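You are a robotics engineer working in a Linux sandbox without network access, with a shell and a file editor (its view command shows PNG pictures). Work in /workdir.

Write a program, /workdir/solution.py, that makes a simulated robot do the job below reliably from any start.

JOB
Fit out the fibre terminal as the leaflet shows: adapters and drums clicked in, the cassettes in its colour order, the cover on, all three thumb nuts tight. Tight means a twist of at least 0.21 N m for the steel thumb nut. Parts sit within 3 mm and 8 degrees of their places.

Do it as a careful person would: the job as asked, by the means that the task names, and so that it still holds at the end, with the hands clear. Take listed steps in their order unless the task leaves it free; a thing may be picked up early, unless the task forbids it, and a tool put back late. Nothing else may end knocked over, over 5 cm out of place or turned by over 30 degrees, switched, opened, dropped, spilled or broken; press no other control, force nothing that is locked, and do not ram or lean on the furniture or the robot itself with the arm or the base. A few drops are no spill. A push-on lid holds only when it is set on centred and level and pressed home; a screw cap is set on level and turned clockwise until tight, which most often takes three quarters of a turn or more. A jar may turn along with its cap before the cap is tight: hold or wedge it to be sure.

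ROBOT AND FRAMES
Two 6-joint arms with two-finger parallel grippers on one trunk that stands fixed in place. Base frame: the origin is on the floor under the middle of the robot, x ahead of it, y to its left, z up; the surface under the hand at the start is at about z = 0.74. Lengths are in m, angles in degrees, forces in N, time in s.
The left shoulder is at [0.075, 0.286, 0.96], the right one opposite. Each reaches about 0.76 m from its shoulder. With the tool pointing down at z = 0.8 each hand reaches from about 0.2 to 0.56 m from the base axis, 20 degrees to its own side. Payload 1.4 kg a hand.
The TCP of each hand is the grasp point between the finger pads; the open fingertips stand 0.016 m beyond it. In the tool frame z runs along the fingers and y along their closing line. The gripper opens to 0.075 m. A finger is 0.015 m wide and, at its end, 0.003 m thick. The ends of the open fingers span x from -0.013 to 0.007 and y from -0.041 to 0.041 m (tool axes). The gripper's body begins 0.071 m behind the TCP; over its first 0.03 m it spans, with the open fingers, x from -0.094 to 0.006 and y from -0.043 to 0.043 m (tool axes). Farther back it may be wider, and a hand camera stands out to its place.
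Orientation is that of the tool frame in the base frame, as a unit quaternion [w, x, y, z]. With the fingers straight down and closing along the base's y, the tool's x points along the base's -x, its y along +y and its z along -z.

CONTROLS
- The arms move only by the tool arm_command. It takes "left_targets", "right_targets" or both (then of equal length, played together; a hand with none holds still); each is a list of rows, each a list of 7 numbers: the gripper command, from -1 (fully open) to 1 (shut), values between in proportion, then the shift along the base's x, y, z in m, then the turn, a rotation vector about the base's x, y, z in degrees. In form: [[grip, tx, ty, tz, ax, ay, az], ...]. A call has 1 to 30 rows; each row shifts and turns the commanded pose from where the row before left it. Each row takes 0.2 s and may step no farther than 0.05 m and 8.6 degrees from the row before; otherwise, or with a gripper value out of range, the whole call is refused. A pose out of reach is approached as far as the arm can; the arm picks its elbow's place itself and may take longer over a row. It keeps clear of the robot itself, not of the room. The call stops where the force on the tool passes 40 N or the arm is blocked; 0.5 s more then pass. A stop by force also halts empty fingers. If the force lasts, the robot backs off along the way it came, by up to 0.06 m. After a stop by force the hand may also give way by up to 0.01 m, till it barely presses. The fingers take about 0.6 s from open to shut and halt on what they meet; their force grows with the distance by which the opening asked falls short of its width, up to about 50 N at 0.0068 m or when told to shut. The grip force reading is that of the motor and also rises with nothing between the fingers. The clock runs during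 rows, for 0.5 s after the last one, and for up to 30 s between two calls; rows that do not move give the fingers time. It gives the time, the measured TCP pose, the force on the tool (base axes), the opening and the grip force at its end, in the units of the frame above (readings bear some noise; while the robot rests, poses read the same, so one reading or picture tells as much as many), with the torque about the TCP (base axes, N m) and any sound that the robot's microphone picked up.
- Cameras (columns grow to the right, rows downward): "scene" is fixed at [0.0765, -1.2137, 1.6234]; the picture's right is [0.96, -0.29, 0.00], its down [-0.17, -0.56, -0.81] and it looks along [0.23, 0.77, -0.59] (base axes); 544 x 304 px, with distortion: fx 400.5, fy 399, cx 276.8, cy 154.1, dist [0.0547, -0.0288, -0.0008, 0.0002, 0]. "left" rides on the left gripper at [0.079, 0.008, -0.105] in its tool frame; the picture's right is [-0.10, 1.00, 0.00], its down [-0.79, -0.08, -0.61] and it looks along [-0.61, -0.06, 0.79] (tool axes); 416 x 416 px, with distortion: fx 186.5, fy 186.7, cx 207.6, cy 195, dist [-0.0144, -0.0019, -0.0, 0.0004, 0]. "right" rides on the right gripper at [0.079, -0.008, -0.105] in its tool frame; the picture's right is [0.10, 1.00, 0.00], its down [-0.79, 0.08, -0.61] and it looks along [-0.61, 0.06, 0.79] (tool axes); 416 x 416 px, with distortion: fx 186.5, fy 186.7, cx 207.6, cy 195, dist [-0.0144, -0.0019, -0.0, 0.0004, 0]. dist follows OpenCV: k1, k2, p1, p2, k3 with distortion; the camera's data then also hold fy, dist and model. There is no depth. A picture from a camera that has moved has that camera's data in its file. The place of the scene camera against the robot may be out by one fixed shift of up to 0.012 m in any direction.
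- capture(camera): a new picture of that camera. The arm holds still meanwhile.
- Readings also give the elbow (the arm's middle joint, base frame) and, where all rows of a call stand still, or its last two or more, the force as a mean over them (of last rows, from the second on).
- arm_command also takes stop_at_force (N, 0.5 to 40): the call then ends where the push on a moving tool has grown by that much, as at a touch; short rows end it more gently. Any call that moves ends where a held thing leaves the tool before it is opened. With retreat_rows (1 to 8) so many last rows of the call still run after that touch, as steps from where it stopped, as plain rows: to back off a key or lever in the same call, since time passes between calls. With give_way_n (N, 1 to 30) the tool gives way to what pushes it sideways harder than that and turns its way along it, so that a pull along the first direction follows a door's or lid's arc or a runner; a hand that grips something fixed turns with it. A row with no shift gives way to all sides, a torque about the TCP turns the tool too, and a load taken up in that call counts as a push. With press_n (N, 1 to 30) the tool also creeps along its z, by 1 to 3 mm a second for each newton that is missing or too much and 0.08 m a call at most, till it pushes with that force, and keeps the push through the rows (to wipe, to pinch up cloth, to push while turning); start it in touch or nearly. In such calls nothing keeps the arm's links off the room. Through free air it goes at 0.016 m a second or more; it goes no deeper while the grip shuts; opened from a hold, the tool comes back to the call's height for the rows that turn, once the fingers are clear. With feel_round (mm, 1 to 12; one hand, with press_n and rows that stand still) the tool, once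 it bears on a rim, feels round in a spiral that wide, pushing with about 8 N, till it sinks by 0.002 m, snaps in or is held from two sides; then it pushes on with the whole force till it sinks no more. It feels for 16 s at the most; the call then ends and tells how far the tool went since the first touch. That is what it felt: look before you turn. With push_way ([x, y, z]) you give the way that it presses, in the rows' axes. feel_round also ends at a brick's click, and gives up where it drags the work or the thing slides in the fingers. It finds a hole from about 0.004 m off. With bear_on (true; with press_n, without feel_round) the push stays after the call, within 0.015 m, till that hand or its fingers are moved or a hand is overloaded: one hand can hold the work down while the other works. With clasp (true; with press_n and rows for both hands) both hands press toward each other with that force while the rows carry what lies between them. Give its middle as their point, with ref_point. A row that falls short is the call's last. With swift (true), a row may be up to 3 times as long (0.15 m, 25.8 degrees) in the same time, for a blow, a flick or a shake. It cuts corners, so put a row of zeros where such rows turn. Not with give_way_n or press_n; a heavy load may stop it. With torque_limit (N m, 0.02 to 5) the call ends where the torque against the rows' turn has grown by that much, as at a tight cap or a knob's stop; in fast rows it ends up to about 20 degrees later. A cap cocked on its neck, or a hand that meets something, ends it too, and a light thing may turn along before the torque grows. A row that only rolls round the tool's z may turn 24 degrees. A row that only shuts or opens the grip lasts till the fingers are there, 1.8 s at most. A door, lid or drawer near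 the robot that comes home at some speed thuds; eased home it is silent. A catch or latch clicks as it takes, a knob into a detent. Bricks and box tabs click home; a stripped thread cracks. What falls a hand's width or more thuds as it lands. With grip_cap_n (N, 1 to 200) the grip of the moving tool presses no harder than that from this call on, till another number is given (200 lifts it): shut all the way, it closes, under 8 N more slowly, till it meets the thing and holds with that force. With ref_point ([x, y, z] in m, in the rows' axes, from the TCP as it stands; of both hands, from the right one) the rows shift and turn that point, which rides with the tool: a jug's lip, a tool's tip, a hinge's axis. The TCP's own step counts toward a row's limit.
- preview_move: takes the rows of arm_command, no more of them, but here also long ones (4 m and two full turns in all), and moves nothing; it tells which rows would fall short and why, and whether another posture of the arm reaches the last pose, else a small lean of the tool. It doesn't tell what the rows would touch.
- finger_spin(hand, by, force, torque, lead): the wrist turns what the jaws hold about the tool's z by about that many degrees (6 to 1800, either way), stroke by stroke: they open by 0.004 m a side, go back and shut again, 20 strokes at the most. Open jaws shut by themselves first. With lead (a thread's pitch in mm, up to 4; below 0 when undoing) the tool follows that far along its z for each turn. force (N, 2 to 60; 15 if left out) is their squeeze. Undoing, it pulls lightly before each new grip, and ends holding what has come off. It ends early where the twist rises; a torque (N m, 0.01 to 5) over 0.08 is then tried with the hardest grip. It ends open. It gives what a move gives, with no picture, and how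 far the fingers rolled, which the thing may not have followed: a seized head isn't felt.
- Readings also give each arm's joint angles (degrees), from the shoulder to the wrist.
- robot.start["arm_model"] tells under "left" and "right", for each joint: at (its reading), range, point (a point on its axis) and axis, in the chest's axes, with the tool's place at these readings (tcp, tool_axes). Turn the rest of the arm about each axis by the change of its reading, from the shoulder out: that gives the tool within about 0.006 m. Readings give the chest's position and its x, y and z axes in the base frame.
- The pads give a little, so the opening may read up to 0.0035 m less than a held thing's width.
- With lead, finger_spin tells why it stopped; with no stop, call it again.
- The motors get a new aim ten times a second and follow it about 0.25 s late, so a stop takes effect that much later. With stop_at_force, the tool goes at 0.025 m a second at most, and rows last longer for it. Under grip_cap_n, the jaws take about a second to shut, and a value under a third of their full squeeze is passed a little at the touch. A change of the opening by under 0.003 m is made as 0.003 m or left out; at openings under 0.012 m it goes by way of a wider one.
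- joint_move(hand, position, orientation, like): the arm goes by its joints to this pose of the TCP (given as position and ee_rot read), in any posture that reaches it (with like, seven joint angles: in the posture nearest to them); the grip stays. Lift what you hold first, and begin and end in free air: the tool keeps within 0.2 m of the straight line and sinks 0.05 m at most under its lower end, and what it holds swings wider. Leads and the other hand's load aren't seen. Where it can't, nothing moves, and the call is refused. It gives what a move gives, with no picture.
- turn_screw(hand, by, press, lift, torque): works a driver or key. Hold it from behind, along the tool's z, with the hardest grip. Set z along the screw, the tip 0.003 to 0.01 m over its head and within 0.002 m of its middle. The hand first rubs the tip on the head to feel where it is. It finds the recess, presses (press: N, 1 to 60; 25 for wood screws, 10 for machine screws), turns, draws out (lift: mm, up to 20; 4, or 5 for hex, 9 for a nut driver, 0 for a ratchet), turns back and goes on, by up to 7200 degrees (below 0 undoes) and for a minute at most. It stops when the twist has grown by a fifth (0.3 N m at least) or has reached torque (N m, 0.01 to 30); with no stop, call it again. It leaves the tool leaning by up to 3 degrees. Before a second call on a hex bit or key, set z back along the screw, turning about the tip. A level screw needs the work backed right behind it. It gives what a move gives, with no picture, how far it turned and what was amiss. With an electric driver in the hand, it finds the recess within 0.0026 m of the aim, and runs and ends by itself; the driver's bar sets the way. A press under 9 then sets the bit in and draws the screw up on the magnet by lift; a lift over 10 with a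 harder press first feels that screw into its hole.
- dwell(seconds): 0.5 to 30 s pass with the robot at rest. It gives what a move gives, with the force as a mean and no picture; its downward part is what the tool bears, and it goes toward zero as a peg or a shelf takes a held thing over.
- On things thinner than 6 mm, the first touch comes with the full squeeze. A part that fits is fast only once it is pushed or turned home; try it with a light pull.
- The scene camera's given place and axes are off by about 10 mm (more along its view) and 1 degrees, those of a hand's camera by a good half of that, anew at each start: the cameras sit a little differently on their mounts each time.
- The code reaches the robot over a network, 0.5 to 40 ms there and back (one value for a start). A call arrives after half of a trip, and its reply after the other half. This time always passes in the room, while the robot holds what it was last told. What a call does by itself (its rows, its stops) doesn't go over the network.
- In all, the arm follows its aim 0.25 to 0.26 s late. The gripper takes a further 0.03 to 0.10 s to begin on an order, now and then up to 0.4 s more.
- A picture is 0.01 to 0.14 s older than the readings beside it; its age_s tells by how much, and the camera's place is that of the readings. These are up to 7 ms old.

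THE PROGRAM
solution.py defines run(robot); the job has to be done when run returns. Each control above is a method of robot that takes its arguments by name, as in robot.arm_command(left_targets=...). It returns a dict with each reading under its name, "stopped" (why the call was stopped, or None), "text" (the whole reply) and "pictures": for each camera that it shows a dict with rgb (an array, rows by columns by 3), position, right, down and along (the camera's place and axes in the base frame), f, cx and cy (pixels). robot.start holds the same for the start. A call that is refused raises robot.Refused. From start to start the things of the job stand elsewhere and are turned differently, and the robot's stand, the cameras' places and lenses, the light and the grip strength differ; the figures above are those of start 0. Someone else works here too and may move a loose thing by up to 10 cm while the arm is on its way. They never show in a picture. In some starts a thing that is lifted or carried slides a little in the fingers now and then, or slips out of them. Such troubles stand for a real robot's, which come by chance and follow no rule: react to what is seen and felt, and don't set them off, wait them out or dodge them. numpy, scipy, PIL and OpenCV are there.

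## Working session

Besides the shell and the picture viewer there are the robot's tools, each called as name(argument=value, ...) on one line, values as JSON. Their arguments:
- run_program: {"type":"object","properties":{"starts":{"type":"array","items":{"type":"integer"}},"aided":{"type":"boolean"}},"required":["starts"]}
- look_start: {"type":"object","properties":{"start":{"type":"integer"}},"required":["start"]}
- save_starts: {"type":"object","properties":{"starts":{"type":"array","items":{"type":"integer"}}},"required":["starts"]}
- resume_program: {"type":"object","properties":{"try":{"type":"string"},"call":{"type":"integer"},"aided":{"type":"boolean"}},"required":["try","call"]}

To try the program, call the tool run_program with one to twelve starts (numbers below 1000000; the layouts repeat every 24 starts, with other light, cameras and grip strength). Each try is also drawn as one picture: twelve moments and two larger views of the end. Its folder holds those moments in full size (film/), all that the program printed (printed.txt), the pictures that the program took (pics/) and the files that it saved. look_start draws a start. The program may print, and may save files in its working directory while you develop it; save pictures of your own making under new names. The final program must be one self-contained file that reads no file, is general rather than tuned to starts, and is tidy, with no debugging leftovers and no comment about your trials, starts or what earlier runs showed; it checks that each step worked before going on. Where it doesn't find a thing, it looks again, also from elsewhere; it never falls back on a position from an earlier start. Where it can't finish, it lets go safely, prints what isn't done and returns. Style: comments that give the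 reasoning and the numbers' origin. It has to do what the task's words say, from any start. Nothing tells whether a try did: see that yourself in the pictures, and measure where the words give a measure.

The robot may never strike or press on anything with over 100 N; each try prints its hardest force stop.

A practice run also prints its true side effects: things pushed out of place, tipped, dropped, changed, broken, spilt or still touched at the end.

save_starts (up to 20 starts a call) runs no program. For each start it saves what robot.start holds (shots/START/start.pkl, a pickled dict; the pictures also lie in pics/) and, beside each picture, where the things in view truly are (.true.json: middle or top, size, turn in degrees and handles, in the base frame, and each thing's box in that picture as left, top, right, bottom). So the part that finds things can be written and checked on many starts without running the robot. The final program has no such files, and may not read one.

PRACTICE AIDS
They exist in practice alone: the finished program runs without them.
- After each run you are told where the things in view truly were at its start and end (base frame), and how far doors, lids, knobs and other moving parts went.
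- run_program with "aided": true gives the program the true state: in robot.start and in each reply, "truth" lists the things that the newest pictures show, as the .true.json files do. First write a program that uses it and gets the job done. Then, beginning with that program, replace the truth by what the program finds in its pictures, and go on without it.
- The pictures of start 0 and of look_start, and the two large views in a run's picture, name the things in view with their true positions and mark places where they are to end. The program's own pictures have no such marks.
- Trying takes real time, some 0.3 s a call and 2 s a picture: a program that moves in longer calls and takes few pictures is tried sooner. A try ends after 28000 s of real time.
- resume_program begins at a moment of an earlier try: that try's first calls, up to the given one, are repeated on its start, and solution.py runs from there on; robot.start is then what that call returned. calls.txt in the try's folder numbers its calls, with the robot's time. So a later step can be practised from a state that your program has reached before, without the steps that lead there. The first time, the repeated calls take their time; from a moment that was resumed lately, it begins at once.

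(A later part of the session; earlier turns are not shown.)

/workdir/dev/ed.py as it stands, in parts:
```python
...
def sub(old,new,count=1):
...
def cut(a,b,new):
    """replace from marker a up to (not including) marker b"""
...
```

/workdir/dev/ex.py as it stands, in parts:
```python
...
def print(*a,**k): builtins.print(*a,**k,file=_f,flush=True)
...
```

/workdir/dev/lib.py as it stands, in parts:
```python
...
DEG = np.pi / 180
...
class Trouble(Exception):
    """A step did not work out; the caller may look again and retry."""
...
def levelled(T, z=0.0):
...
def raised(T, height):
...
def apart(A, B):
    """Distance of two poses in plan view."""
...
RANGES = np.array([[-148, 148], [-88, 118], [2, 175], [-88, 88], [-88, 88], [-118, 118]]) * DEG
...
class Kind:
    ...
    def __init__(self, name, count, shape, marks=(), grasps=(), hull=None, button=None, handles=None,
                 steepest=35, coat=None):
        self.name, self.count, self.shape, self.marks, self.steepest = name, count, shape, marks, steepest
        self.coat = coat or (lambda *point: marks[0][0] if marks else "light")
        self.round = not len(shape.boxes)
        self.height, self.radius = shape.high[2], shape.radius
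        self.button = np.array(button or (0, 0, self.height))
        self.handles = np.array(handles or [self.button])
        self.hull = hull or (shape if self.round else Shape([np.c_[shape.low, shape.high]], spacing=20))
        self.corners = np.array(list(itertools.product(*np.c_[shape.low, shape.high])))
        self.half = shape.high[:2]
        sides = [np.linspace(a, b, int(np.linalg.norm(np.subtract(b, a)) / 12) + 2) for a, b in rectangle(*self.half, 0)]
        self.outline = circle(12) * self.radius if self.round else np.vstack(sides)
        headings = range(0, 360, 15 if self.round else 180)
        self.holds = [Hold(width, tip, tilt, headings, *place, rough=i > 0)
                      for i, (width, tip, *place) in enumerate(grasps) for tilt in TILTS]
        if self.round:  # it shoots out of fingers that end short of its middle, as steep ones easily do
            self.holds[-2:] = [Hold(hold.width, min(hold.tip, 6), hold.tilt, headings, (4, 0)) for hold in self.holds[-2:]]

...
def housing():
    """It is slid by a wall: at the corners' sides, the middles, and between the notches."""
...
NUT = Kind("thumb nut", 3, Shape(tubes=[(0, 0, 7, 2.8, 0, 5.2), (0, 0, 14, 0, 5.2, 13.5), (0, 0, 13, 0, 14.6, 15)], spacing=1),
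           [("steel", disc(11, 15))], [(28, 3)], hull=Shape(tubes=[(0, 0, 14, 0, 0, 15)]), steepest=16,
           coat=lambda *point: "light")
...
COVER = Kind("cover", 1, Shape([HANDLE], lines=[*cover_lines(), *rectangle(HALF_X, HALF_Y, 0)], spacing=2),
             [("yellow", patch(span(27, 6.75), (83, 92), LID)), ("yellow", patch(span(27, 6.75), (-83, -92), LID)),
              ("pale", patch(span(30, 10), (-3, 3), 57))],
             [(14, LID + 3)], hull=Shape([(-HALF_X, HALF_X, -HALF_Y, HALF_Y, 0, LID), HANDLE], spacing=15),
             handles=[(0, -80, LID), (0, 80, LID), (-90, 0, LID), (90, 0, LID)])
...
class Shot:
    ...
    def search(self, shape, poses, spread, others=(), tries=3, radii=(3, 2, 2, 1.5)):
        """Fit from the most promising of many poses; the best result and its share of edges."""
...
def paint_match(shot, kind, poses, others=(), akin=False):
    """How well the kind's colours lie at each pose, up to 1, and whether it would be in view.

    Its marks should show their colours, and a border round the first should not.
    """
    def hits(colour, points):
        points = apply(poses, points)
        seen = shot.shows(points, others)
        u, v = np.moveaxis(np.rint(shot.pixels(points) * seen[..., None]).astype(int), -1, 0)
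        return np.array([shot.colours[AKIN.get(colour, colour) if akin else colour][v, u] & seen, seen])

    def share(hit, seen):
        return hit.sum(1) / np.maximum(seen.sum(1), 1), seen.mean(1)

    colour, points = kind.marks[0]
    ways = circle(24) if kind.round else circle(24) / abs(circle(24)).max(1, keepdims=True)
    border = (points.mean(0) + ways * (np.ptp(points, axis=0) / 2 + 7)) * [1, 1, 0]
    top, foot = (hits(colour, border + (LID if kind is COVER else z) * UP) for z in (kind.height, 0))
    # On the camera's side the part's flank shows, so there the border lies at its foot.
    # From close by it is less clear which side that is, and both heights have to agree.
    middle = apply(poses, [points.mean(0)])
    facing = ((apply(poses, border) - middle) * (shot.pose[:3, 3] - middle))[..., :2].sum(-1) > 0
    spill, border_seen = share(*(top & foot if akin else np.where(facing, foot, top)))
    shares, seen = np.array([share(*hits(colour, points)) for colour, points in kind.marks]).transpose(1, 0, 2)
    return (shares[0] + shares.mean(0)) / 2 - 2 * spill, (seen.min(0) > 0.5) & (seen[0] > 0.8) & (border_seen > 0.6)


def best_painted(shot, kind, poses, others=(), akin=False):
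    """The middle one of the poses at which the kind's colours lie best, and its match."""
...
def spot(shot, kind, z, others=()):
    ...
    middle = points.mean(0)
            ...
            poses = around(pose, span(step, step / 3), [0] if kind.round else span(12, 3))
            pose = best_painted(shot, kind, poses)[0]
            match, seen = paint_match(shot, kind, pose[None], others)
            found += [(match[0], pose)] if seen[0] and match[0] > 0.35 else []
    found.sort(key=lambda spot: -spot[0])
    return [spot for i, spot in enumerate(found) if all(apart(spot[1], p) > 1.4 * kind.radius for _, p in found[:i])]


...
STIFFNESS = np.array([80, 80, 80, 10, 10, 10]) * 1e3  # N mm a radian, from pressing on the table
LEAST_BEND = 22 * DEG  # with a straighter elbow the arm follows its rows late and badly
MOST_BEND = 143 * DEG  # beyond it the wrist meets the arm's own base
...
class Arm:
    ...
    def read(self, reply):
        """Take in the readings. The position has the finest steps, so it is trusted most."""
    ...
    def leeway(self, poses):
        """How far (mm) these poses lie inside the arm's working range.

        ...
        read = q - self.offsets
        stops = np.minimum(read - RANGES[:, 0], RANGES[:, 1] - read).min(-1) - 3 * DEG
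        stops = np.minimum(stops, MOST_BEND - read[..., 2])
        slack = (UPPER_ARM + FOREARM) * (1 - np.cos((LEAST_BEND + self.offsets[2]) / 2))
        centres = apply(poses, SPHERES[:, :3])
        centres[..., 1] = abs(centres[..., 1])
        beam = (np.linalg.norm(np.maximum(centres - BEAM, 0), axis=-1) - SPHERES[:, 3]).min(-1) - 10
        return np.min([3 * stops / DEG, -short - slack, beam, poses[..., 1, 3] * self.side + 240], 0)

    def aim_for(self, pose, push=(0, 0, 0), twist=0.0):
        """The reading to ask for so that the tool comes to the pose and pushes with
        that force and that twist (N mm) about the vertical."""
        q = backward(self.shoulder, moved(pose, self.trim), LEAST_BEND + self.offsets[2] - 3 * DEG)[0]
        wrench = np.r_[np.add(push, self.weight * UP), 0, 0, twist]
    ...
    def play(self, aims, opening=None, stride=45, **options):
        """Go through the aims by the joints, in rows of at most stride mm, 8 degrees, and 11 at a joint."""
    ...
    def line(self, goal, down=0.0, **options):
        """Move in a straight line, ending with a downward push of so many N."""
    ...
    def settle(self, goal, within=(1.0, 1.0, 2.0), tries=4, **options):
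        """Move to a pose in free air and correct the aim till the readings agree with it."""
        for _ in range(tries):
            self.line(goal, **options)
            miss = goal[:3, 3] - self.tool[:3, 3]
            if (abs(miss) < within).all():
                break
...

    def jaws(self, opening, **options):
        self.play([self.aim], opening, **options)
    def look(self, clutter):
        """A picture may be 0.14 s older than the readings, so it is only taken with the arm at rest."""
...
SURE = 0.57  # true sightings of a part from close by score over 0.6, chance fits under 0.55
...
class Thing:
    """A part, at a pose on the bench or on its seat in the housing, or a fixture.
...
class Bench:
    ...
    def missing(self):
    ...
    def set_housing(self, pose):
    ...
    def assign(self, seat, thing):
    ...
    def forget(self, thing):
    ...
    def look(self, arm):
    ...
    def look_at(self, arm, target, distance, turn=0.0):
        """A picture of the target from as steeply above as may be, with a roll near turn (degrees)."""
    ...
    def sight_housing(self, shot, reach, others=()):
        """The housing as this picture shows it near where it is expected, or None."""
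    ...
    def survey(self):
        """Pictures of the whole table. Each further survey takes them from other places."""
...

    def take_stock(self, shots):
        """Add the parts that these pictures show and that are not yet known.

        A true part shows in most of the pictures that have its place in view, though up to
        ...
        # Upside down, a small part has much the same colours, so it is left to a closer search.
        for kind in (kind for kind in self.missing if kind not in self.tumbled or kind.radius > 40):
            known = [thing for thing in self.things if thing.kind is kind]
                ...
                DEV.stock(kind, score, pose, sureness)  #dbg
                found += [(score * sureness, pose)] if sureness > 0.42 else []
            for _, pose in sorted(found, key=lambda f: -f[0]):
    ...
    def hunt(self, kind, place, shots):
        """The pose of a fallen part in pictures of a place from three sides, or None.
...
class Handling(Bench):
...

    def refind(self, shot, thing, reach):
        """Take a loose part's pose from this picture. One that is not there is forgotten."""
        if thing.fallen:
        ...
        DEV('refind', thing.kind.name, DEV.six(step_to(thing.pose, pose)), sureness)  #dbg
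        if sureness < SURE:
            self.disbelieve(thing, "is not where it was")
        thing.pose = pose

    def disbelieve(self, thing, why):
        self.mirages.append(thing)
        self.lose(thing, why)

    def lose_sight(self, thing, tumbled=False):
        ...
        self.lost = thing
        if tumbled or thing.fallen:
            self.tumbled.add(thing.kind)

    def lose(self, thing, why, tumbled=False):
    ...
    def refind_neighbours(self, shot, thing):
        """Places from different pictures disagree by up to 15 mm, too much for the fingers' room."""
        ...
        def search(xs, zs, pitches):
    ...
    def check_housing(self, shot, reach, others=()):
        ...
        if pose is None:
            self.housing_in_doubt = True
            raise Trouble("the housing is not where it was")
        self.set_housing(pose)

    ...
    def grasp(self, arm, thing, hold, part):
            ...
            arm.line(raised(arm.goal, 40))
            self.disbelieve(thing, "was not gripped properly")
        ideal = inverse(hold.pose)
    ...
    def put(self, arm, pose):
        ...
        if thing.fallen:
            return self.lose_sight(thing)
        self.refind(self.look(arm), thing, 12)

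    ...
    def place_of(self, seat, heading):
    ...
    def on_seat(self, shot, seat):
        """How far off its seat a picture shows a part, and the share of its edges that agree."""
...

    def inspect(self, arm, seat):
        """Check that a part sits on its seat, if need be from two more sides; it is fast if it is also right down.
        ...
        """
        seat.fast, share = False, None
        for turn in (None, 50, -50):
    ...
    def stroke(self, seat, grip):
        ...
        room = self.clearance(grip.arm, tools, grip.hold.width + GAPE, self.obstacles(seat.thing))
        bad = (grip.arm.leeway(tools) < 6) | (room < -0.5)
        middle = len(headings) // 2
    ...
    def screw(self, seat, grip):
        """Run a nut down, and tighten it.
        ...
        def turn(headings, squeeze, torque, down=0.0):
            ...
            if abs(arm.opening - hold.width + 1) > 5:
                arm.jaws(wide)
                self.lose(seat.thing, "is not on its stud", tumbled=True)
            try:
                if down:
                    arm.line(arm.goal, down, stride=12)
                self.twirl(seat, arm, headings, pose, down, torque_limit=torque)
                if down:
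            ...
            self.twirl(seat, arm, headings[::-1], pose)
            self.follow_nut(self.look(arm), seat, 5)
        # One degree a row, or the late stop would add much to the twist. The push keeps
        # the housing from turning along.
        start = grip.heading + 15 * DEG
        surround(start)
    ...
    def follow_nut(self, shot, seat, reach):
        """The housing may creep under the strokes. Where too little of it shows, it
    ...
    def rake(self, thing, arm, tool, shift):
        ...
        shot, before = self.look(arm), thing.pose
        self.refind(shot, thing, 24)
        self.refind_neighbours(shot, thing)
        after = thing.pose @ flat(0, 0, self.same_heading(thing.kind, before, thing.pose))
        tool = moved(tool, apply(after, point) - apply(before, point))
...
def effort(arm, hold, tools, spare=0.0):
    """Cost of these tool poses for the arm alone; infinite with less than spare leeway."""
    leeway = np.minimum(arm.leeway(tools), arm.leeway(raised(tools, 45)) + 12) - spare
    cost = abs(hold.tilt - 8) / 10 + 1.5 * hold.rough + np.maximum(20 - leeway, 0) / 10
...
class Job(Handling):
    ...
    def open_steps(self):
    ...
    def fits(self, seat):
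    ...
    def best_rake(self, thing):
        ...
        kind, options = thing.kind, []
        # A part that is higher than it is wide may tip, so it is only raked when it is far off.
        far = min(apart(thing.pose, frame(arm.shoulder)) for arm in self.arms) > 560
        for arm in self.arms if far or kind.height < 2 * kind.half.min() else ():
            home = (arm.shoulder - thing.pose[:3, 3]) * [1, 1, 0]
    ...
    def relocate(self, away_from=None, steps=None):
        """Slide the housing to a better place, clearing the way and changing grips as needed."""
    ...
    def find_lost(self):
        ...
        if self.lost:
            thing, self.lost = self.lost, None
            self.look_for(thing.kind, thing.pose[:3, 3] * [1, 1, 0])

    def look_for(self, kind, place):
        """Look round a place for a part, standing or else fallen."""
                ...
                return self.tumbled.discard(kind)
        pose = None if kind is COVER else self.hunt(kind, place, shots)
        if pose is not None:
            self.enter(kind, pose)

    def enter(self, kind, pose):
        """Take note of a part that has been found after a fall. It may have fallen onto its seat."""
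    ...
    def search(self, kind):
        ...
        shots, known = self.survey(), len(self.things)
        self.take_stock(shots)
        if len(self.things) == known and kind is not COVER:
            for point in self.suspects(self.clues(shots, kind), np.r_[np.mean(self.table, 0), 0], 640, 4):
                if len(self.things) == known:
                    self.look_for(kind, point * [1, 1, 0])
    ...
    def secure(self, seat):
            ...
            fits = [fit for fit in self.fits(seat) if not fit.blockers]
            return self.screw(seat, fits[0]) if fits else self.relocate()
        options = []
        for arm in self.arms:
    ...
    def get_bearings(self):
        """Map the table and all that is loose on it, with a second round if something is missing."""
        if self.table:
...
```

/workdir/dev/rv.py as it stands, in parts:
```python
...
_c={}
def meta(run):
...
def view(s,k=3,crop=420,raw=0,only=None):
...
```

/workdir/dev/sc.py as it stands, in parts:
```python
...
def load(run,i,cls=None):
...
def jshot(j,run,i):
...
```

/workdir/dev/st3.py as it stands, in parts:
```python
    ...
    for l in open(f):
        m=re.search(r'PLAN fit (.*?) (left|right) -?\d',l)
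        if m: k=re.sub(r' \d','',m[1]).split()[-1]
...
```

View /workdir/v/a.png

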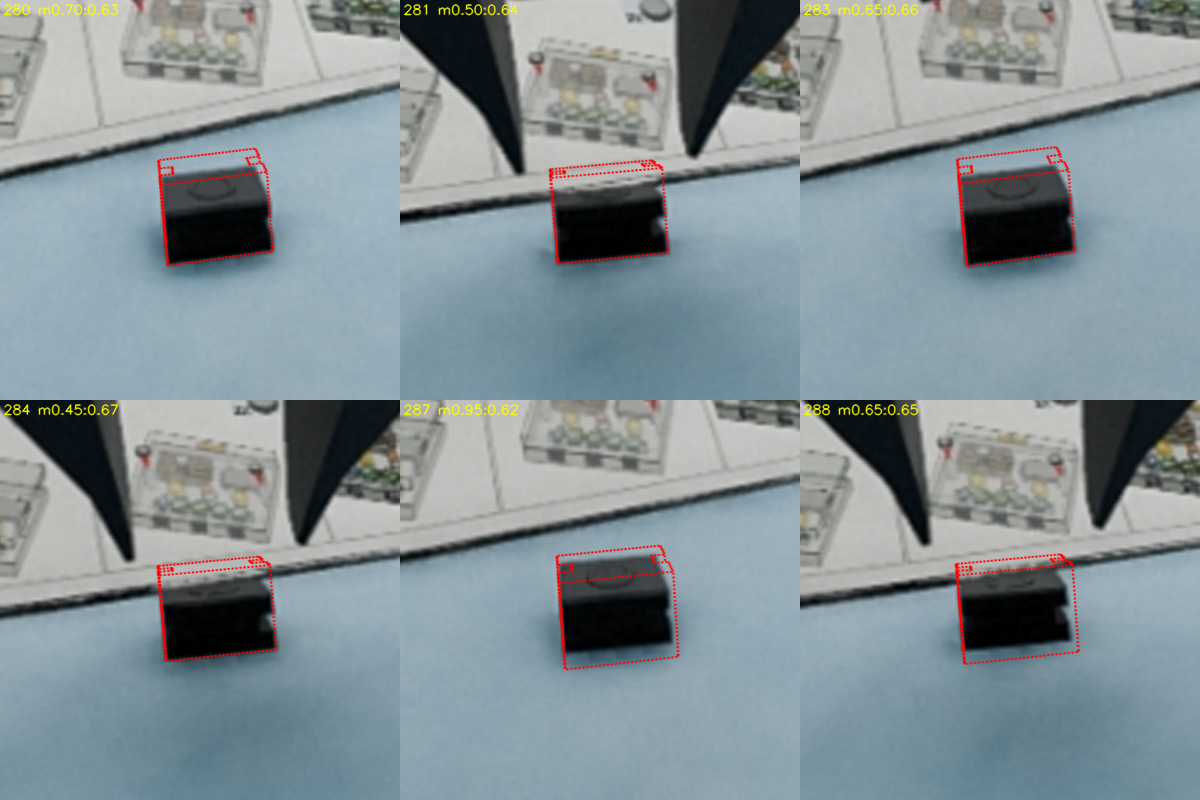

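```bash
cd /workdir/dev; export OMP_NUM_THREADS=1; ./lg 026_start338 0 700 "PLAN|TROUBLE|raked|lie |suspect|stock cover|refind cover" | head -40; grep "stock cover" ../runs/026_start338/log.txt | head -20 | cut -c1-100
```

```text
[122s c88 p27] PLAN fit adapter 2 right 16 0.99 1.29
[210s c133 p34] PLAN fit adapter 3 right 22 1.7 2.73
[272s c179 p41] PLAN fit adapter 1 right 28 3.54 3.74
[328s c223 p48] PLAN stage green adapter left 8 [468 268 -82 0 0] -> [370 -25 -90 0 0] 7.25
[366s c249 p53] PLAN fit adapter 4 right 28 2.42 3.57
[464s c332 p66] PLAN place [568 -18 2 0 0] -> [536 -38 -8 0 0] 1233.64 6782
[464s c332 p66] PLAN stage cover right 22 [578 -285 -87 0 0] -> [595 -300 0 0 0] 10.82
[476s c337 p67] refind cover [0.2 5.7 0 0 0 0] 0.99
[476s c337 p67] TROUBLE the cover cannot be taken as planned
[476s c337 p67] PLAN place [568 -18 2 0 0] -> [536 -38 -8 0 0] 1233.59 6782
[476s c337 p67] PLAN rake cover left [584 -285 -87 0 0] [-44 -9.3 0] 122 3.45
[497s c341 p68] refind cover [13.7 3.5 0 0 0 -0.2] 0.47
[497s c341 p68] TROUBLE the cover is not where it was
[512s c345 p69] PLAN place [568 -18 2 0 0] -> [536 -38 -8 0 0] 1233.76 6782
[512s c345 p69] PLAN rake cover left [581 -284 -87 0 0] [-44.1 -9.1 0] 130 3.68
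[527s c349 p70] refind cover [5 8.6 0 0 0 0.5] 0.49
[527s c349 p70] TROUBLE the cover is not where it was
[542s c353 p71] PLAN place [568 -18 2 0 0] -> [536 -38 -8 0 0] 1234.05 6782
[542s c353 p71] PLAN rake cover left [581 -284 93 0 0] [-44.1 -9.2 0] 130 4.8
[558s c357 p72] refind cover [-4.4 -9.4 0 0 0 0.1] 0.48
[558s c357 p72] TROUBLE the cover is not where it was
[586s c367 p75] PLAN place [568 -18 2 0 0] -> [456 -98 -68 0 0] 736.67 all 6782
[586s c367 p75] PLAN stage thumb nut right 8 [366 -98 0 0 0] -> [495 -400 0 0 0] 1.24
[614s c388 p79] TROUBLE the right arm: it did not get to its place
[633s c403 p82] suspect [568.3 -404.7 8] 0.64
[633s c403 p82] suspect [496.3 -360.7 16] 0.64
[633s c403 p82] suspect [596.3 -312.7 8] 0.64
[633s c403 p82] suspect [504.3 -336.7 8] 0.62
[633s c403 p82] suspect [512.3 -408.7 16] 0.62
[633s c403 p82] suspect [544.3 -404.7 16] 0.61
[633s c403 p82] suspect [572.3 -320.7 16] 0.61
[633s c403 p82] suspect [516.3 -384.7 8] 0.61
[633s c403 p82] suspect [628.3 -356.7 8] 0.6
[633s c403 p82] suspect [620.3 -308.7 8] 0.59
[633s c403 p82] suspect [576.3 -364.7 8] 0.59
[633s c403 p82] suspect [516.3 -316.7 8] 0.58
[633s c403 p82] suspect [628.3 -332.7 8] 0.58
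[633s c403 p82] suspect [556.3 -384.7 16] 0.57
[633s c403 p82] lie thumb nut [627 -311 85 14 91] [0.42, 0.61, 0.31]
[633s c403 p82] PLAN stage thumb nut right 36 [620 -312 85 13 0] -> [520 -300 90 0 0] 9.7
[122s c88 p27] stock cover 0.89 0.99 [ 578 -285  -87    0    0]
[512s c345 p69] stock cover 0.51 1.01 [ 581 -284  -87    0    0]
[542s c353 p71] stock cover 0.3 1.0 [ 581 -284   93    0    0]
[1815s c1157 p210] stock cover 0.85 0.97 [ 522 -415   94    0    0]
```

```bash
cd /workdir/dev; grep -n "paint_match" ../src/*.py | cut -c1-170; cat mock.py | head -70; sed -n 1,60p devtools.py | cut -c1-220
```

```text
../src/d_vision.py:295:def paint_match(shot, kind, poses, others=(), akin=False):
../src/d_vision.py:324:    match = paint_match(shot, kind, poses, others, akin)[0]
../src/d_vision.py:351:            match, seen = paint_match(shot, kind, pose[None], others)
../src/f_bench.py:332:            match = paint_match(shot, kind, found[None], others, akin)[0][0]
../src/f_bench.py:357:            views = [shot for shot in shots if shot in votes or paint_match(shot, kind, pose[None], screens)[1][0]]
from lib import *; import traceback,lib,pickle,sys,time,io,glob
ST={}
for f in ("stock_96.pkl","stock_1.pkl"): ST.update({k%24:v for k,v in pickle.load(open(f,"rb")).items()})
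K={k.name:k for k in KINDS}
class Rb: Refused=KeyError; start=pickle.load(open('/workdir/shots/0/start.pkl','rb'))
class Mock(Job):
    def get_bearings(s): pass
    def search(s,k): raise Trouble("search "+k.name)
    def survey(s): return []
    def map_table(s,_): pass
    def take_stock(s,_): pass
    def lose(s,t,why,tumbled=0): raise Trouble(t.kind.name+why)
    def find_lost(s): pass
    def park(s,a): pass
    def take(s,t,g): g.arm.thing=t; g.arm.hold=g.hold; t.held=True; s.note('')
    def note(s,x): s.acts.append(x) if x else 0
    def put(s,arm,pose): t=arm.thing; t.held=False; arm.thing=None; t.pose=pose; s.note('s:'+t.kind.name[:2]+t.kind.name.split()[-1][:3])
    def fit(s,seat,g): t=g.arm.thing; t.held=False; g.arm.thing=None; t.seat=seat; seat.thing=t; seat.fast=True; s.set_housing(s.housing.pose); s.worst=max(s.worst,(round(float(g.cost),1),seat.name,g.hold.tilt))
    def start_thread(s,seat,g): s.fit(seat,g)
    def rake(s,t,arm,tool,shift): t.pose=s.trail(t,apply(tool,TIP[:3,3]),shift)[-1]; s.note('r:'+t.kind.name[:2]+t.kind.name.split()[-1][:3])
    def slide(s,g,path): s.note(f'H{apart(path[0],path[-1]):.0f}/{wrapped(yaw_of(path[-1])-yaw_of(path[0]))/DEG:.0f}'); s.set_housing(path[-1])
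def setup(st):
    d=ST[st]; j=Mock(Rb); j.acts=[]; j.worst=(0,'',0); j.housing.pose=d['H']; j.table=d['table']; j.strip=Thing(STRIP,d['strip']); j.leaflet=Thing(LEAFLET,d['leaflet']); j.fixtures+=[j.strip,j.leaflet]
    j.things=[Thing(K[n],p) for n,p in d['things']]
    EXTRA={14:[('cover',flat(540,-425,-100*DEG))],22:[('cover',flat(530,-480,-88*DEG))],18:[('cover',flat(520,-500,0))],2:[('thumb nut',flat(715,-20))],23:[('capsule',flat(470,-400))]}
    for n,p in EXTRA.get(st,[]):
        if sum(t.kind is K[n] for t in j.things)<K[n].count: j.things.append(Thing(K[n],p))
    return j
if __name__=='__main__':
    v='v' in sys.argv
    for st in [int(a) for a in sys.argv[1:] if a!='v']:
        j=setup(st); DEV.f=None if v else io.StringIO(); t=time.time(); msgs=[]; lib.print=lambda *a: msgs.append(str(a[-1])); DEV.crash=lambda: (print(traceback.format_exc()),sys.exit())
        j.work()
        print(st,f'{time.time()-t:.0f}s',' '.join(j.acts)[:260],j.worst,[s.name for s in sum(j.open_steps(),[])][:1],set(msgs) or '',flush=True)
import os, pickle, time, traceback, numpy as np, builtins
np.set_printoptions(precision=1,suppress=True,linewidth=190)
class Dev:
    def __init__(s):
        live='/runs/' in os.getcwd() or os.path.exists('.link')
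        s.f=open('log.txt','w') if live else None; s.g=open('calls.log','w') if live else None
        s.meta=[]; s.t0=time.time(); s.truth=None; s.clock=0; s.n=0; s.hook=lambda job: None; s.nut=lambda *a: None; s.saved=0
    def __call__(s,*a):
        builtins.print(f'[{s.clock:.0f}s c{s.n} p{len(s.meta)-1}]',*[round(float(x),2) if isinstance(x,(float,np.floating)) else x for x in a],file=s.f,flush=True)
    def shot(s,shot):
        shot.index=len(s.meta); s.meta.append(dict(balance=shot.arm.balance,truth=s.truth,scene=s.scene(),arm=shot.arm.name,q=shot.q,opening=shot.opening,focal=shot.focal,centre=shot.centre,lens=shot.lens,mount=shot.arm.
        if s.g and len(s.meta)%25==0: pickle.dump(s.meta,open('meta.pkl','wb'))
    def scene(s):
        j=getattr(s,'J',None); return j and dict(H=j.housing.pose,things=[(t.kind.name,t.pose,t.seat and t.seat.name,t.held) for t in j.things],fixtures=[(t.kind.name,t.pose) for t in j.fixtures],table=j.table)
    def fit(s,shot,name,pose,share,tag=''):
        if hasattr(shot,'index') and s.meta: s.meta[shot.index]['fits'].append((name,np.linalg.inv(shot.pose)@pose,share,tag)); s.meta[shot.index].update(mount=shot.arm.mount,offsets=shot.arm.offsets,table=shot.arm.table
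    def six(s,v): return np.r_[v[:3],np.degrees(v[3:])]
    def xyw(s,T): return np.array([T[0,3],T[1,3],np.degrees(np.arctan2(T[1,0],T[0,0])),T[2,3],np.degrees(np.arccos(min(1,T[2,2])))]).round().astype(int)
    def stock(s,kind,score,pose,sure): s('stock',kind.name,score,sure,s.xyw(pose))
    def rest(s,kind,rated): pass
    def crash(s): s('CRASH',traceback.format_exc())
    def job(s,job): s.J=job; s.hook(job)
    def height(s,job,shot,seat):
        import lib; S=job.place_of(seat,0); P,sh=shot.search(lib.NUT.shape,lib.raised(S,lib.span(5,1)[:,None]+4),lib.SEATED); s.fit(shot,lib.NUT.name,P,sh,'nut'); s('height',s.six(lib.step_to(S,P))[2],sh)
    def truly(s,job,arm):
        "estimated and true place of the held part's middle in the housing's axes, turned to the hand's heading"
        import lib
        if not s.truth: return
        L=s.truth if isinstance(s.truth,list) else s.truth.get('things',[]); k=arm.thing.kind
        H=next((t for t in L if 'housing' in t['name']),None); key={'blue adapter':'single','green adapter':'twin'}.get(k.name,k.name.split()[0] if 'cass' in k.name else k.name.split()[-1])
        mid=lib.apply(arm.load,[0,0,k.height/2]); C=[t for t in L if key in t['name'] and ('cass' in t['name'])==('cass' in k.name)]
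        if not H or not C: return
        t=min(C,key=lambda t:np.linalg.norm(np.multiply(t['centre'],1e3)-lib.TABLE-mid)); c=np.multiply(t['centre'],1e3)-lib.TABLE
        if np.linalg.norm(c-mid)>40: return
        w=lib.yaw_of(job.housing.pose); w=w+lib.wrapped(np.radians(H['yaw'])-w,np.pi); Ht=lib.flat(H['centre'][0]*1e3,H['centre'][1]*1e3,w)
        e=lib.apply(lib.inverse(job.housing.pose),mid)-lib.apply(lib.inverse(Ht),c); h=lib.yaw_of(lib.inverse(job.housing.pose)@arm.tool)
        s('truly',k.name,e@lib.rot(2,h),'tilt',t['tilt'],'est',np.degrees(np.arccos(min(1,(lib.inverse(job.housing.pose)@arm.load)[2,2]))))
    def watch(s,robot):
        class W:
            start=robot.start; Refused=robot.Refused
            def __getattr__(w,k):
                def f(**kw):
                    r=getattr(robot,k)(**kw); s.clock=r.get('time',s.clock); s.truth=r.get('truth',s.truth); s.last=r; s.n+=1
                    h=next((n for n in('left','right') if n+'_targets' in kw or n in(kw.get('hand'),kw.get('camera'))),'left'); rows=np.array(kw.get(h+'_targets',[[0]*7]))
                    extra=[l[:200] for l in r['text'].splitlines() if not l.startswith(('left','right','chest','time','stops so','truth'))] if k!='capture' else ''
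                    if s.g and k!='capture': builtins.print(s.n,f'{s.clock:.1f}',k[:3],h[0],len(rows),f'g{rows[-1,0]:.2f}',rows[:,1:4].sum(0)*1e3,rows[:,4:].sum(0),{a:b for a,b in kw.items() if np.isscalar(b) and a not i
                    for l in extra:
                        if l.startswith('heard') and 'snap' not in l: s('HEARD',l)
                    return r
                return f
        s.truth=robot.start.get('truth'); return W()
    def save(s):
        if s.g: pickle.dump(s.meta,open('meta.pkl','wb'))
        s('cpu',time.process_time(),'wall',time.time()-s.t0)
DEV=Dev()
```

```bash
cd /workdir/dev; cp lib.py lib_c.py; cat > /tmp/e.py <<'E'
from ed import *
# vision: partly hidden parts
sub('''    """How well the kind's colours lie at each pose, up to 1, and whether it would be in view.
''','''    """How well the kind's colours lie at each pose, up to 1, and how much of it would be in view (1 is ample).
''')
sub('''2 * spill, (seen.min(0) > 0.5) & (seen[0] > 0.8) & (border_seen > 0.6)''','''2 * spill, np.min([seen.min(0) / 0.5, seen[0] / 0.8, border_seen / 0.6], 0)''')
sub('''            pose = best_painted(shot, kind, poses)[0]
            match, seen = paint_match(shot, kind, pose[None], others)
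            found += [(match[0], pose)] if seen[0] and match[0] > 0.35 else []
''','''            pose = best_painted(shot, kind, poses)[0]
            match, seen = (value[0] for value in paint_match(shot, kind, pose[None], others))
            # What is half hidden, as behind the housing, has to match better.
            found += [(match, pose)] if match > (0.35 if seen > 1 else 0.6 if seen > 0.55 else 1) else []
''')
sub('''paint_match(shot, kind, pose[None], screens)[1][0]]''','''paint_match(shot, kind, pose[None], screens)[1][0] > 1]''')
sub('''    def take_stock(self, shots):
        """Add the parts that these pictures show and that are not yet known.
''','''    def take_stock(self, shots, least=0.0):
        """Add the parts that these pictures show, with at least this merit, and that are not yet known.
''')
sub('''if sureness > 0.42 else []''','''if sureness > max(0.42, least / score) else []''')
sub('''        self.take_stock(shots)
        if self.missing:
            self.take_stock(self.survey())
''','''        self.take_stock(shots, least=0.35)
        if self.missing:
            self.take_stock(shots + self.survey())
''')
sub('''"""Map the table and all that is loose on it, with a second round if something is missing."""''','''"""Map the table and all that is loose on it, with a second round if something is missing or doubtful."""''')
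# arm
sub('''LEAST_BEND = 22 * DEG''','''LEAST_BEND = 24 * DEG''')
sub('''LEAST_BEND + self.offsets[2] - 3 * DEG)''','''LEAST_BEND + self.offsets[2] - 2 * DEG)''')
sub('''        stops = np.minimum(read - RANGES[:, 0], RANGES[:, 1] - read).min(-1) - 3 * DEG
        stops = np.minimum(stops, MOST_BEND - read[..., 2])
''','''        stops = np.minimum(read - RANGES[:, 0], RANGES[:, 1] - read).min(-1)
        # The wrist's offset brings its stop nearer, the more so the straighter the elbow is.
        early = (self.offsets[3] + 0.5 * DEG) * 85 * DEG / np.maximum(read[..., 2], 30 * DEG)
        stops = np.minimum(stops, np.pi / 2 - early - read[..., 3]) - 3 * DEG
        stops = np.minimum(stops, MOST_BEND - read[..., 2])
''')
sub('''            self.line(goal, **options)
            miss = goal''','''            self.line(goal, **options)
            self.catch_up()
            miss = goal''')
sub('''    def jaws(self, opening, **options):''','''    def catch_up(self):
        """Friction holds the elbow back by a degree. From nearly straight, it lags for seconds by much more."""
        for _ in range(4):
            if abs(self.aim - self.q)[2] > 3 * DEG:
                self.play([self.aim] * 3)

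    def jaws(self, opening, **options):''')
# losing things
sub('''        self.mirages.append(thing)
        self.lose(thing, why)
''','''        self.mirages += [thing] * thing.kind.small
        self.lose(thing, why, tumbled)
''')
sub('''    def disbelieve(self, thing, why):''','''    def disbelieve(self, thing, why, tumbled=False):''')
sub('''self.disbelieve(thing, "was not gripped properly")''','''self.disbelieve(thing, "was not gripped properly", tumbled=True)''')
sub('''        self.button = np.array(button''','''        self.small = bool(self.radius < 40)  # such a part is easily mistaken, for something else or as it lies
        self.tall = self.height > 2 * shape.high[:2].min()  # such a part may tip
        self.button = np.array(button''')
sub('''        if tumbled or thing.fallen:
            self.tumbled.add(thing.kind)''','''        if thing.kind.small and (tumbled or thing.fallen):
            self.tumbled.add(thing.kind)''')
sub('''if kind not in self.tumbled or kind.radius > 40):''','''if kind not in self.tumbled):''')
sub('''        # A part that is higher than it is wide may tip, so it is only raked when it is far off.
''','''        # A tall part rolls over rather than slides, so it is only raked when it is far off.
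''')
sub('''if far or kind.height < 2 * kind.half.min() else ():''','''if far or not kind.tall else ():''')
sub('''        self.lose_sight(thing)
        arm.line(raised(arm.goal, 45))''','''        self.lose_sight(thing, tumbled=thing.kind.tall)
        arm.line(raised(arm.goal, 45))''')
sub('''    def refind(self, shot, thing, reach):
        """Take a loose part's pose from this picture. One that is not there is forgotten."""''','''    def refind(self, shot, thing, reach, least=SURE):
        """Take a loose part's pose from this picture. One that is not there is forgotten."""''')
sub('''        if sureness < SURE:
            self.disbelieve(thing, "is not where it was")
        thing.pose = pose
''','''        if sureness < least:
            self.disbelieve(thing, "is not where it was")
        thing.pose = pose if sureness > SURE else thing.pose
''')
sub('''        self.refind(shot, thing, 24)
        self.refind_neighbours(shot, thing)
        after''','''        self.refind(shot, thing, 24, 0.35 if thing.kind is COVER else SURE)  # from aside it hardly shows
        self.refind_neighbours(shot, thing)
        after''')
sub('''            thing, self.lost = self.lost, None
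            self.look_for(thing.kind, thing.pose[:3, 3] * [1, 1, 0])
''','''            thing, self.lost, known = self.lost, None, len(self.things)
            self.look_for(thing.kind, thing.pose[:3, 3] * [1, 1, 0])
            if len(self.things) == known:  # unknown, it might be run into
                self.search(thing.kind)
''')
sub('''        pose = None if kind is COVER else self.hunt(kind, place, shots)
        if pose is not None:
            self.enter(kind, pose)
''','''        if kind is COVER or any(self.holds_nut(seat, shots) for seat in self.open_steps()[0] if seat.kind is kind is NUT):
            return
        pose = self.hunt(kind, place, shots)
        if pose is not None:
            self.enter(kind, pose)

    def holds_nut(self, seat, shots):
        """Whether a missing nut has stayed on this stud, where its colour does not give it away."""
        if seat.thing:
            return False
        self.things.append(Thing(NUT, seat.pose))
        self.assign(seat, self.things[-1])
        if sum((self.seen_seated(shot, seat, 15) or [0])[0] > 0.58 for shot in shots) < 2:
            self.forget(seat.thing)
        else:
            self.tumbled.discard(NUT)
        return bool(seat.thing)
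''')
sub('''    def inspect(self, arm, seat):''','''    def seen_seated(self, shot, seat, reach):
        """The share of a seated part's edges that a picture shows, and its height; None if the housing does not show."""
        pose = self.sight_housing(shot, reach)
        if pose is not None:
            self.set_housing(pose)
            miss, share = self.on_seat(shot, seat)
            DEV('INSPECT', seat.name, DEV.six(miss), share)  #dbg
            self.set_housing(levelled(pose))
            return share, miss[2]

    def inspect(self, arm, seat):''')
cut('''        seat.fast, share = False, None''','''            self.housing_in_doubt = True
            raise Trouble("the housing is not where it was")
        self.lose(seat.thing, "is not on its seat"''','''        seat.fast, seen = False, None
        for turn in (None, 50, -50):
            shot = self.look(arm) if turn is None else self.look_at(arm, seat.thing.pose[:3, 3], 190, turn)
            seen = self.seen_seated(shot, seat, 7.5 if turn is None else 15) or seen
            if seen and seen[0] > 0.53:
                seat.fast = seen[1] < 2.5
                return
        if seen is None:
''')
# nuts
sub('''        bad = (grip.arm.leeway(tools) < 6) | (room < -0.5)''','''        bad = (grip.arm.access(tools) < 6) | (room < -0.5)''')
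sub('''    leeway = np.minimum(arm.leeway(tools), arm.leeway(raised(tools, 45)) + 12) - spare''','''    leeway = arm.access(tools) - spare''')
sub('''    def aim_for(self, pose''','''    def access(self, poses):
        """The leeway for coming down to these poses from above, where the arm may fall a little short."""
        return np.minimum(self.leeway(poses), self.leeway(raised(poses, 45)) + 12)

    def aim_for(self, pose''')
sub('''                arm.jaws(wide)
                self.lose(seat.thing, "is not on its stud", tumbled=True)
''','''                arm.jaws(wide)
                arm.line(raised(arm.goal, 35))
                self.inspect(arm, seat)
                seat.fast = False
                raise Trouble(f"the jaws have missed the {seat.name}")
''')
sub('''            self.follow_nut(self.look(arm), seat, 5)
''','''            self.follow_nut(self.look(arm), seat, 5)
            if apart(arm.tool, self.place_of(seat, headings[0]) @ pose) > 3.5:
                arm.settle(self.place_of(seat, headings[0]) @ pose, (1.5, 1.5, 2), 3)
''')
sub('''            return self.screw(seat, fits[0]) if fits else self.relocate()
''','''            if not fits:
                return self.relocate()
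            self.misfits[seat, fits[0].arm, fits[0].hold] += 1
            self.screw(seat, fits[0])
            return self.misfits.clear()
''')
E
PYTHONPATH=.:$PYTHONPATH python /tmp/e.py; ../build; grep -n "def inspect" -A22 ../src/g_hands.py
```

```text
359:    def inspect(self, arm, seat):
360-        """Check that a part sits on its seat, if need be from two more sides; it is fast if it is also right down.
361-
362-        Seated parts show over 0.6 of their edges, tipped ones under 0.45.
363-        """
364-        seat.fast, seen = False, None
365-        for turn in (None, 50, -50):
366-            shot = self.look(arm) if turn is None else self.look_at(arm, seat.thing.pose[:3, 3], 190, turn)
367-            seen = self.seen_seated(shot, seat, 7.5 if turn is None else 15) or seen
368-            if seen and seen[0] > 0.53:
369-                seat.fast = seen[1] < 2.5
370-                return
371-        if seen is None:
372-            self.housing_in_doubt = True
373-            raise Trouble("the housing is not where it was")
374-        self.lose(seat.thing, "is not on its seat", tumbled=True)
375-
376-    def poke(self, seat, arm, tool):
377-        """Press a part home with the shut fingertips; tool is in the axes of the housing."""
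378-        self.travel(arm, raised(self.housing.pose @ tool, OVER_POSTS - tip_height(tool)), 30)
379-        self.check_housing(self.look(arm), 15)
380-        arm.settle(raised(self.housing.pose @ tool, 25), (2, 2, 3), 2)
381-        self.check_housing(self.look(arm), 5)
```

```bash
cd /workdir/dev; export OMP_NUM_THREADS=1; cat > t80.py <<'E'
"first stock of logged runs, against the truth and the stock that the run had"
from sc import *; import re,io,time,rv
KEY={'cover':'cover','splitter':'splitter','green adapter':'twin','blue adapter':'single','capsule':'capsule','grommet':'grommet','drum':'drum','thumb nut':'nut'}
def one(run):
    L=open(f'/workdir/runs/{run}/log.txt').read(); p=int(re.search(r'p(\d+)\] table',L).group(1)); M=meta(run)[0]
    nxt=int(re.search(r'p(\d+)\] PLAN',L).group(1))+1
    j=load(run,nxt,Job); old=[t for t in j.things]; j.things=[]
    for a in j.arms: a.offsets=next(m for m in M[p::-1] if m['arm']==a.name)['offsets']
    shots=[jshot(j,run,i) for i in range(p-11,p+1)]
    for s in shots: s.clutter=[(HOUSING.shape,j.housing.pose)]
    DEV.f=io.StringIO(); t0=time.time(); j.take_stock(shots,least=.35); miss=[k.name for k in j.missing]
    if miss and nxt>p+12: j.take_stock(shots+[jshot(j,run,i) for i in range(p+1,p+13)]); miss.append('2nd')
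    elif miss: j.take_stock(shots); miss.append('same')
    new=[(t.kind.name,DEV.xyw(t.pose)[:2].tolist()) for t in j.things if not any(o.kind is t.kind and apart(o.pose,t.pose)<25 for o in old)]
    gone=[(t.kind.name,DEV.xyw(t.pose)[:2].tolist()) for t in old if not any(o.kind is t.kind and apart(o.pose,t.pose)<25 for o in j.things)]
    print(run,f'{time.time()-t0:.0f}s','first round missing',miss,'still',[k.name for k in j.missing],'new',new,'gone',gone,flush=True); rv._c.clear()
for r in sys.argv[1:]: one(os.path.basename(r))
E
(python t80.py ../runs/026_* ../runs/025_start31[3-8] > o1.txt 2>&1 &) ; timeout 550 python t80.py ../runs/024_* ../runs/025_start319 ../runs/025_start32* > o2.txt 2>&1; cat o1.txt o2.txt
```

```text
026_start325 30s first round missing [] still [] new [] gone []
026_start329 30s first round missing [] still [] new [] gone []
026_start333 37s first round missing [] still [] new [] gone []
026_start334 29s first round missing [] still [] new [] gone []
026_start335 28s first round missing [] still [] new [('grommet', [726, 140])] gone [('grommet', [529, -177])]
026_start336 23s first round missing [] still [] new [] gone []
026_start337 28s first round missing [] still [] new [] gone []
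024_start301 27s first round missing [] still [] new [] gone []
024_start302 27s first round missing [] still [] new [] gone []
024_start303 27s first round missing [] still [] new [] gone []
024_start304 29s first round missing [] still [] new [] gone []
024_start305 32s first round missing [] still [] new [] gone []
024_start306 24s first round missing [] still [] new [] gone []
024_start307 24s first round missing [] still [] new [] gone []
024_start308 22s first round missing [] still [] new [] gone []
Traceback (most recent call last):
  File "/workdir/dev/t80.py", line 17, in <module>
    for r in sys.argv[1:]: one(os.path.basename(r))
                           ~~~^^^^^^^^^^^^^^^^^^^^^
  File "/workdir/dev/t80.py", line 6, in one
    nxt=int(re.search(r'p(\d+)\] PLAN',L).group(1))+1
            ^^^^^^^^^^^^^^^^^^^^^^^^^^^^^^^^^^^
AttributeError: 'NoneType' object has no attribute 'group'
```

```bash
cd /workdir/dev; export OMP_NUM_THREADS=1; timeout 550 python t80.py ../runs/024_start31* ../runs/025_start319 ../runs/025_start32* > o2.txt 2>&1; sleep 20; tail -n +8 o1.txt; cat o2.txt
```

```text
026_start338 25s first round missing [] still [] new [] gone []
026_start341 27s first round missing [] still [] new [] gone []
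024_start310 28s first round missing [] still [] new [] gone []
Traceback (most recent call last):
  File "/workdir/dev/t80.py", line 17, in <module>
    for r in sys.argv[1:]: one(os.path.basename(r))
                           ~~~^^^^^^^^^^^^^^^^^^^^^
  File "/workdir/dev/t80.py", line 5, in one
    L=open(f'/workdir/runs/{run}/log.txt').read(); p=int(re.search(r'p(\d+)\] table',L).group(1)); M=meta(run)[0]
                                                         ^^^^^^^^^^^^^^^^^^^^^^^^^^^^^^^^^^^^
AttributeError: 'NoneType' object has no attribute 'group'
```

```bash
cd /workdir/dev; export OMP_NUM_THREADS=1; tail -n +10 o1.txt; ps aux | grep t80 | head; tail -3 ../runs/024_start311/log.txt ../runs/024_start309/log.txt | cut -c1-150; uptime
```

```text
agent    15894  0.0  0.0   4320  2628 ?        S    04:29   0:00 grep t80
 04:29:08 up 22:19,  0 users,  load average: 2.66, 1.91, 0.93tail: option used in invalid context -- 3
```

```bash
cd /workdir/runs; cat 025_*/log.txt 026_*/log.txt | grep TROUBLE | sed -E 's/^\[[^]]*\] TROUBLE //; s/(blue|orange|green|brown) cassette/cassette/; s/(blue|green) adapter/adapter/; s/adapter [0-9]/adapter/; s/grommet [0-9]/grommet/; s/(left|right) //' | cut -c1-80 | sort | uniq -c | sort -rn | head -50; grep -B6 "left the fingers" 024_*/log.txt 025_*/log.txt 026_*/log.txt | grep -E "left the fingers|lifted|landed|pulled|wiggled" | cut -c1-120
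```

```text
     22 the housing is not where it was
     18 the cassette is not where it was
     15 the cassette is out of reach
     14 the grommet is not where it was
     13 the thumb nut is not where it was
     13 the drum is not where it was
     12 the arm: it did not get to its place
      9 there is no better place for the housing
      9 the cover is not where it was
      8 the cover does not come free
      7 the thumb nut was not gripped properly
      7 the housing is not to be seen
      7 the cover cannot be taken as planned
      5 the splitter is not where it was
      4 the cassette cannot be taken as planned
      4 the adapter is not where it was
      4 the adapter cannot be taken as planned
      3 the thumb nut is not to be seen
      3 the grommet was not gripped properly
      3 the cover is not to be seen
      3 the cassette cannot be fitted as it is held
      3 the adapter was not gripped properly
      3 the adapter cannot be fitted as it is held
      2 the thumb nut is not on its stud
      2 the thumb nut cannot be taken as planned
      2 the grommet is out of reach
      2 the cover has the fingers
      2 the cassette has the fingers
      2 the arm: stopped in row 7 (left hand): the arm was blocked (hand on something ou
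      2 the arm: stopped in row 4 (right hand): the held thing left the tool; the comman
      1 the thumb nut cannot be got hold of
      1 the grommet does not enter its guides
      1 the grommet cannot be fitted as it is held
      1 the drum cannot be taken as planned
      1 the cassette was not gripped properly
      1 the cassette does not come free
      1 the capsule is not where it was
      1 the capsule does not enter its guides
      1 the arm: stopped in row 6 (left hand): the held thing left the tool; the command
      1 the arm: stopped in row 3 (left hand): the held thing left the tool; the command
      1 the arm: stopped in row 20 (right hand): the arm was blocked; the commanded pose
024_start303/log.txt-[749s c516 p104] lifted orange cassette 29.03
024_start303/log.txt:[752s c519 p105] TROUBLE the orange cassette has left the fingers
024_start303/log.txt-[928s c647 p132] lifted orange cassette 21.89
024_start303/log.txt:[932s c650 p133] TROUBLE the orange cassette has left the fingers
024_start310/log.txt-[1480s c956 p178] lifted drum 25.12
024_start310/log.txt:[1482s c958 p179] TROUBLE the drum has left the fingers
025_start314/log.txt-[1086s c717 p131] lifted orange cassette 32.57
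025_start314/log.txt:[1090s c720 p132] TROUBLE the orange cassette has left the fingers
025_start319/log.txt-[535s c359 p76] lifted brown cassette 27.87
025_start319/log.txt:[547s c368 p78] TROUBLE the brown cassette has left the fingers
025_start319/log.txt-[2440s c1682 p299] lifted cover 23.79
025_start319/log.txt:[2443s c1685 p300] TROUBLE the cover has left the fingers
025_start319/log.txt-[2556s c1762 p312] lifted cover 20.29
025_start319/log.txt:[2560s c1766 p313] TROUBLE the cover has left the fingers
```

```bash
sleep 100; cd /workdir/dev; tail -n +10 o1.txt
```

```text
026_start342 26s first round missing [] still [] new [] gone []
026_start343 31s first round missing [] still [] new [] gone []
026_start348 29s first round missing [] still [] new [] gone []
025_start313 25s first round missing [] still [] new [] gone []
025_start314 25s first round missing [] still [] new [] gone []
```

```bash
cd /workdir/dev; export OMP_NUM_THREADS=1; sed -i "s/for st in \[int(a) for a in sys.argv\[1:\] if a!='v'\]:/for st in [int(a) for a in sys.argv[1:] if a.isdigit()]:/; s/        j.work()/        for a in j.arms: a.offsets[3]=DEG*(6*('o' in sys.argv)-5*('n' in sys.argv))\n        j.work()/" mock.py; pkill -f t80.py; tail -n +15 o1.txt; (timeout 570 python mock.py 23 2 12 7 > m1.out 2>&1 &); timeout 570 python mock.py o 23 2 12 7 > m2.out 2>&1; cat m1.out m2.out
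```

```text
23 22s s:grada r:cocov s:grgro s:thnut r:cocov s:grgro r:cocov s:cocov H68/-30 s:spspl H51/60 r:blcas r:orcas r:orcas r:orcas r:grcas r:brcas s:grgro s:drdru H26/-10 s:thnut H16/-10 s:thnut (6.0, 'stack nut', 16) [] 
2 16s r:cocov s:cocov s:spspl s:thnut H48/-20 s:grada s:grada r:grcas s:grcas s:thnut H51/30 s:drdru r:thnut s:thnut H62/60 (5.2, 'right cover nut', 16) [] 
12 19s r:orcas r:orcas s:orcas s:grcas s:blada H101/0 s:blada r:brcas r:brcas H60/80 H38/10 s:cacap s:drdru s:grgro s:grgro s:thnut r:cocov H160/-10 s:thnut (5.6, 'brown cassette', 35) [] 
7 30s s:grada s:grada s:thnut H48/10 s:grada s:grada r:brcas s:thnut H20/-40 H52/-50 H38/-40 H32/-60 H48/-30 H51/-50 H16/-10 r:orcas H43/60 s:drdru H82/30 s:drdru H102/-30 H206/-100 H77/-30 s:grgro s:grgro s:grgro r:cocov s:cocov s:thnut s:thnut (5.4, 'splitter', 28) [] 
23 22s s:grada r:cocov s:grgro s:thnut r:cocov s:grgro r:cocov s:cocov H68/-30 s:spspl H51/60 r:blcas r:orcas r:orcas r:orcas r:grcas r:brcas s:grgro s:drdru H26/-10 s:thnut H16/-10 s:thnut (6.0, 'stack nut', 16) [] 
2 15s r:cocov s:cocov s:spspl s:thnut H48/-20 s:grada s:grada r:grcas s:grcas s:thnut H51/30 s:drdru r:thnut s:thnut H62/60 (5.2, 'right cover nut', 16) [] 
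12 18s r:orcas r:orcas s:orcas s:grcas s:blada H101/0 s:blada r:brcas r:brcas H60/80 H38/10 s:cacap s:drdru s:grgro s:grgro s:thnut r:cocov H160/-10 s:thnut (5.6, 'brown cassette', 35) [] 
7 31s s:grada s:grada s:thnut H48/10 s:grada s:grada r:brcas s:thnut H20/-40 H52/-50 H38/-40 H32/-60 H48/-30 H51/-50 H16/-10 r:orcas H43/60 s:drdru H82/30 s:drdru H102/-30 H206/-100 H77/-30 s:grgro s:grgro s:grgro r:cocov s:cocov s:thnut s:thnut (5.4, 'splitter', 28) [] 
```

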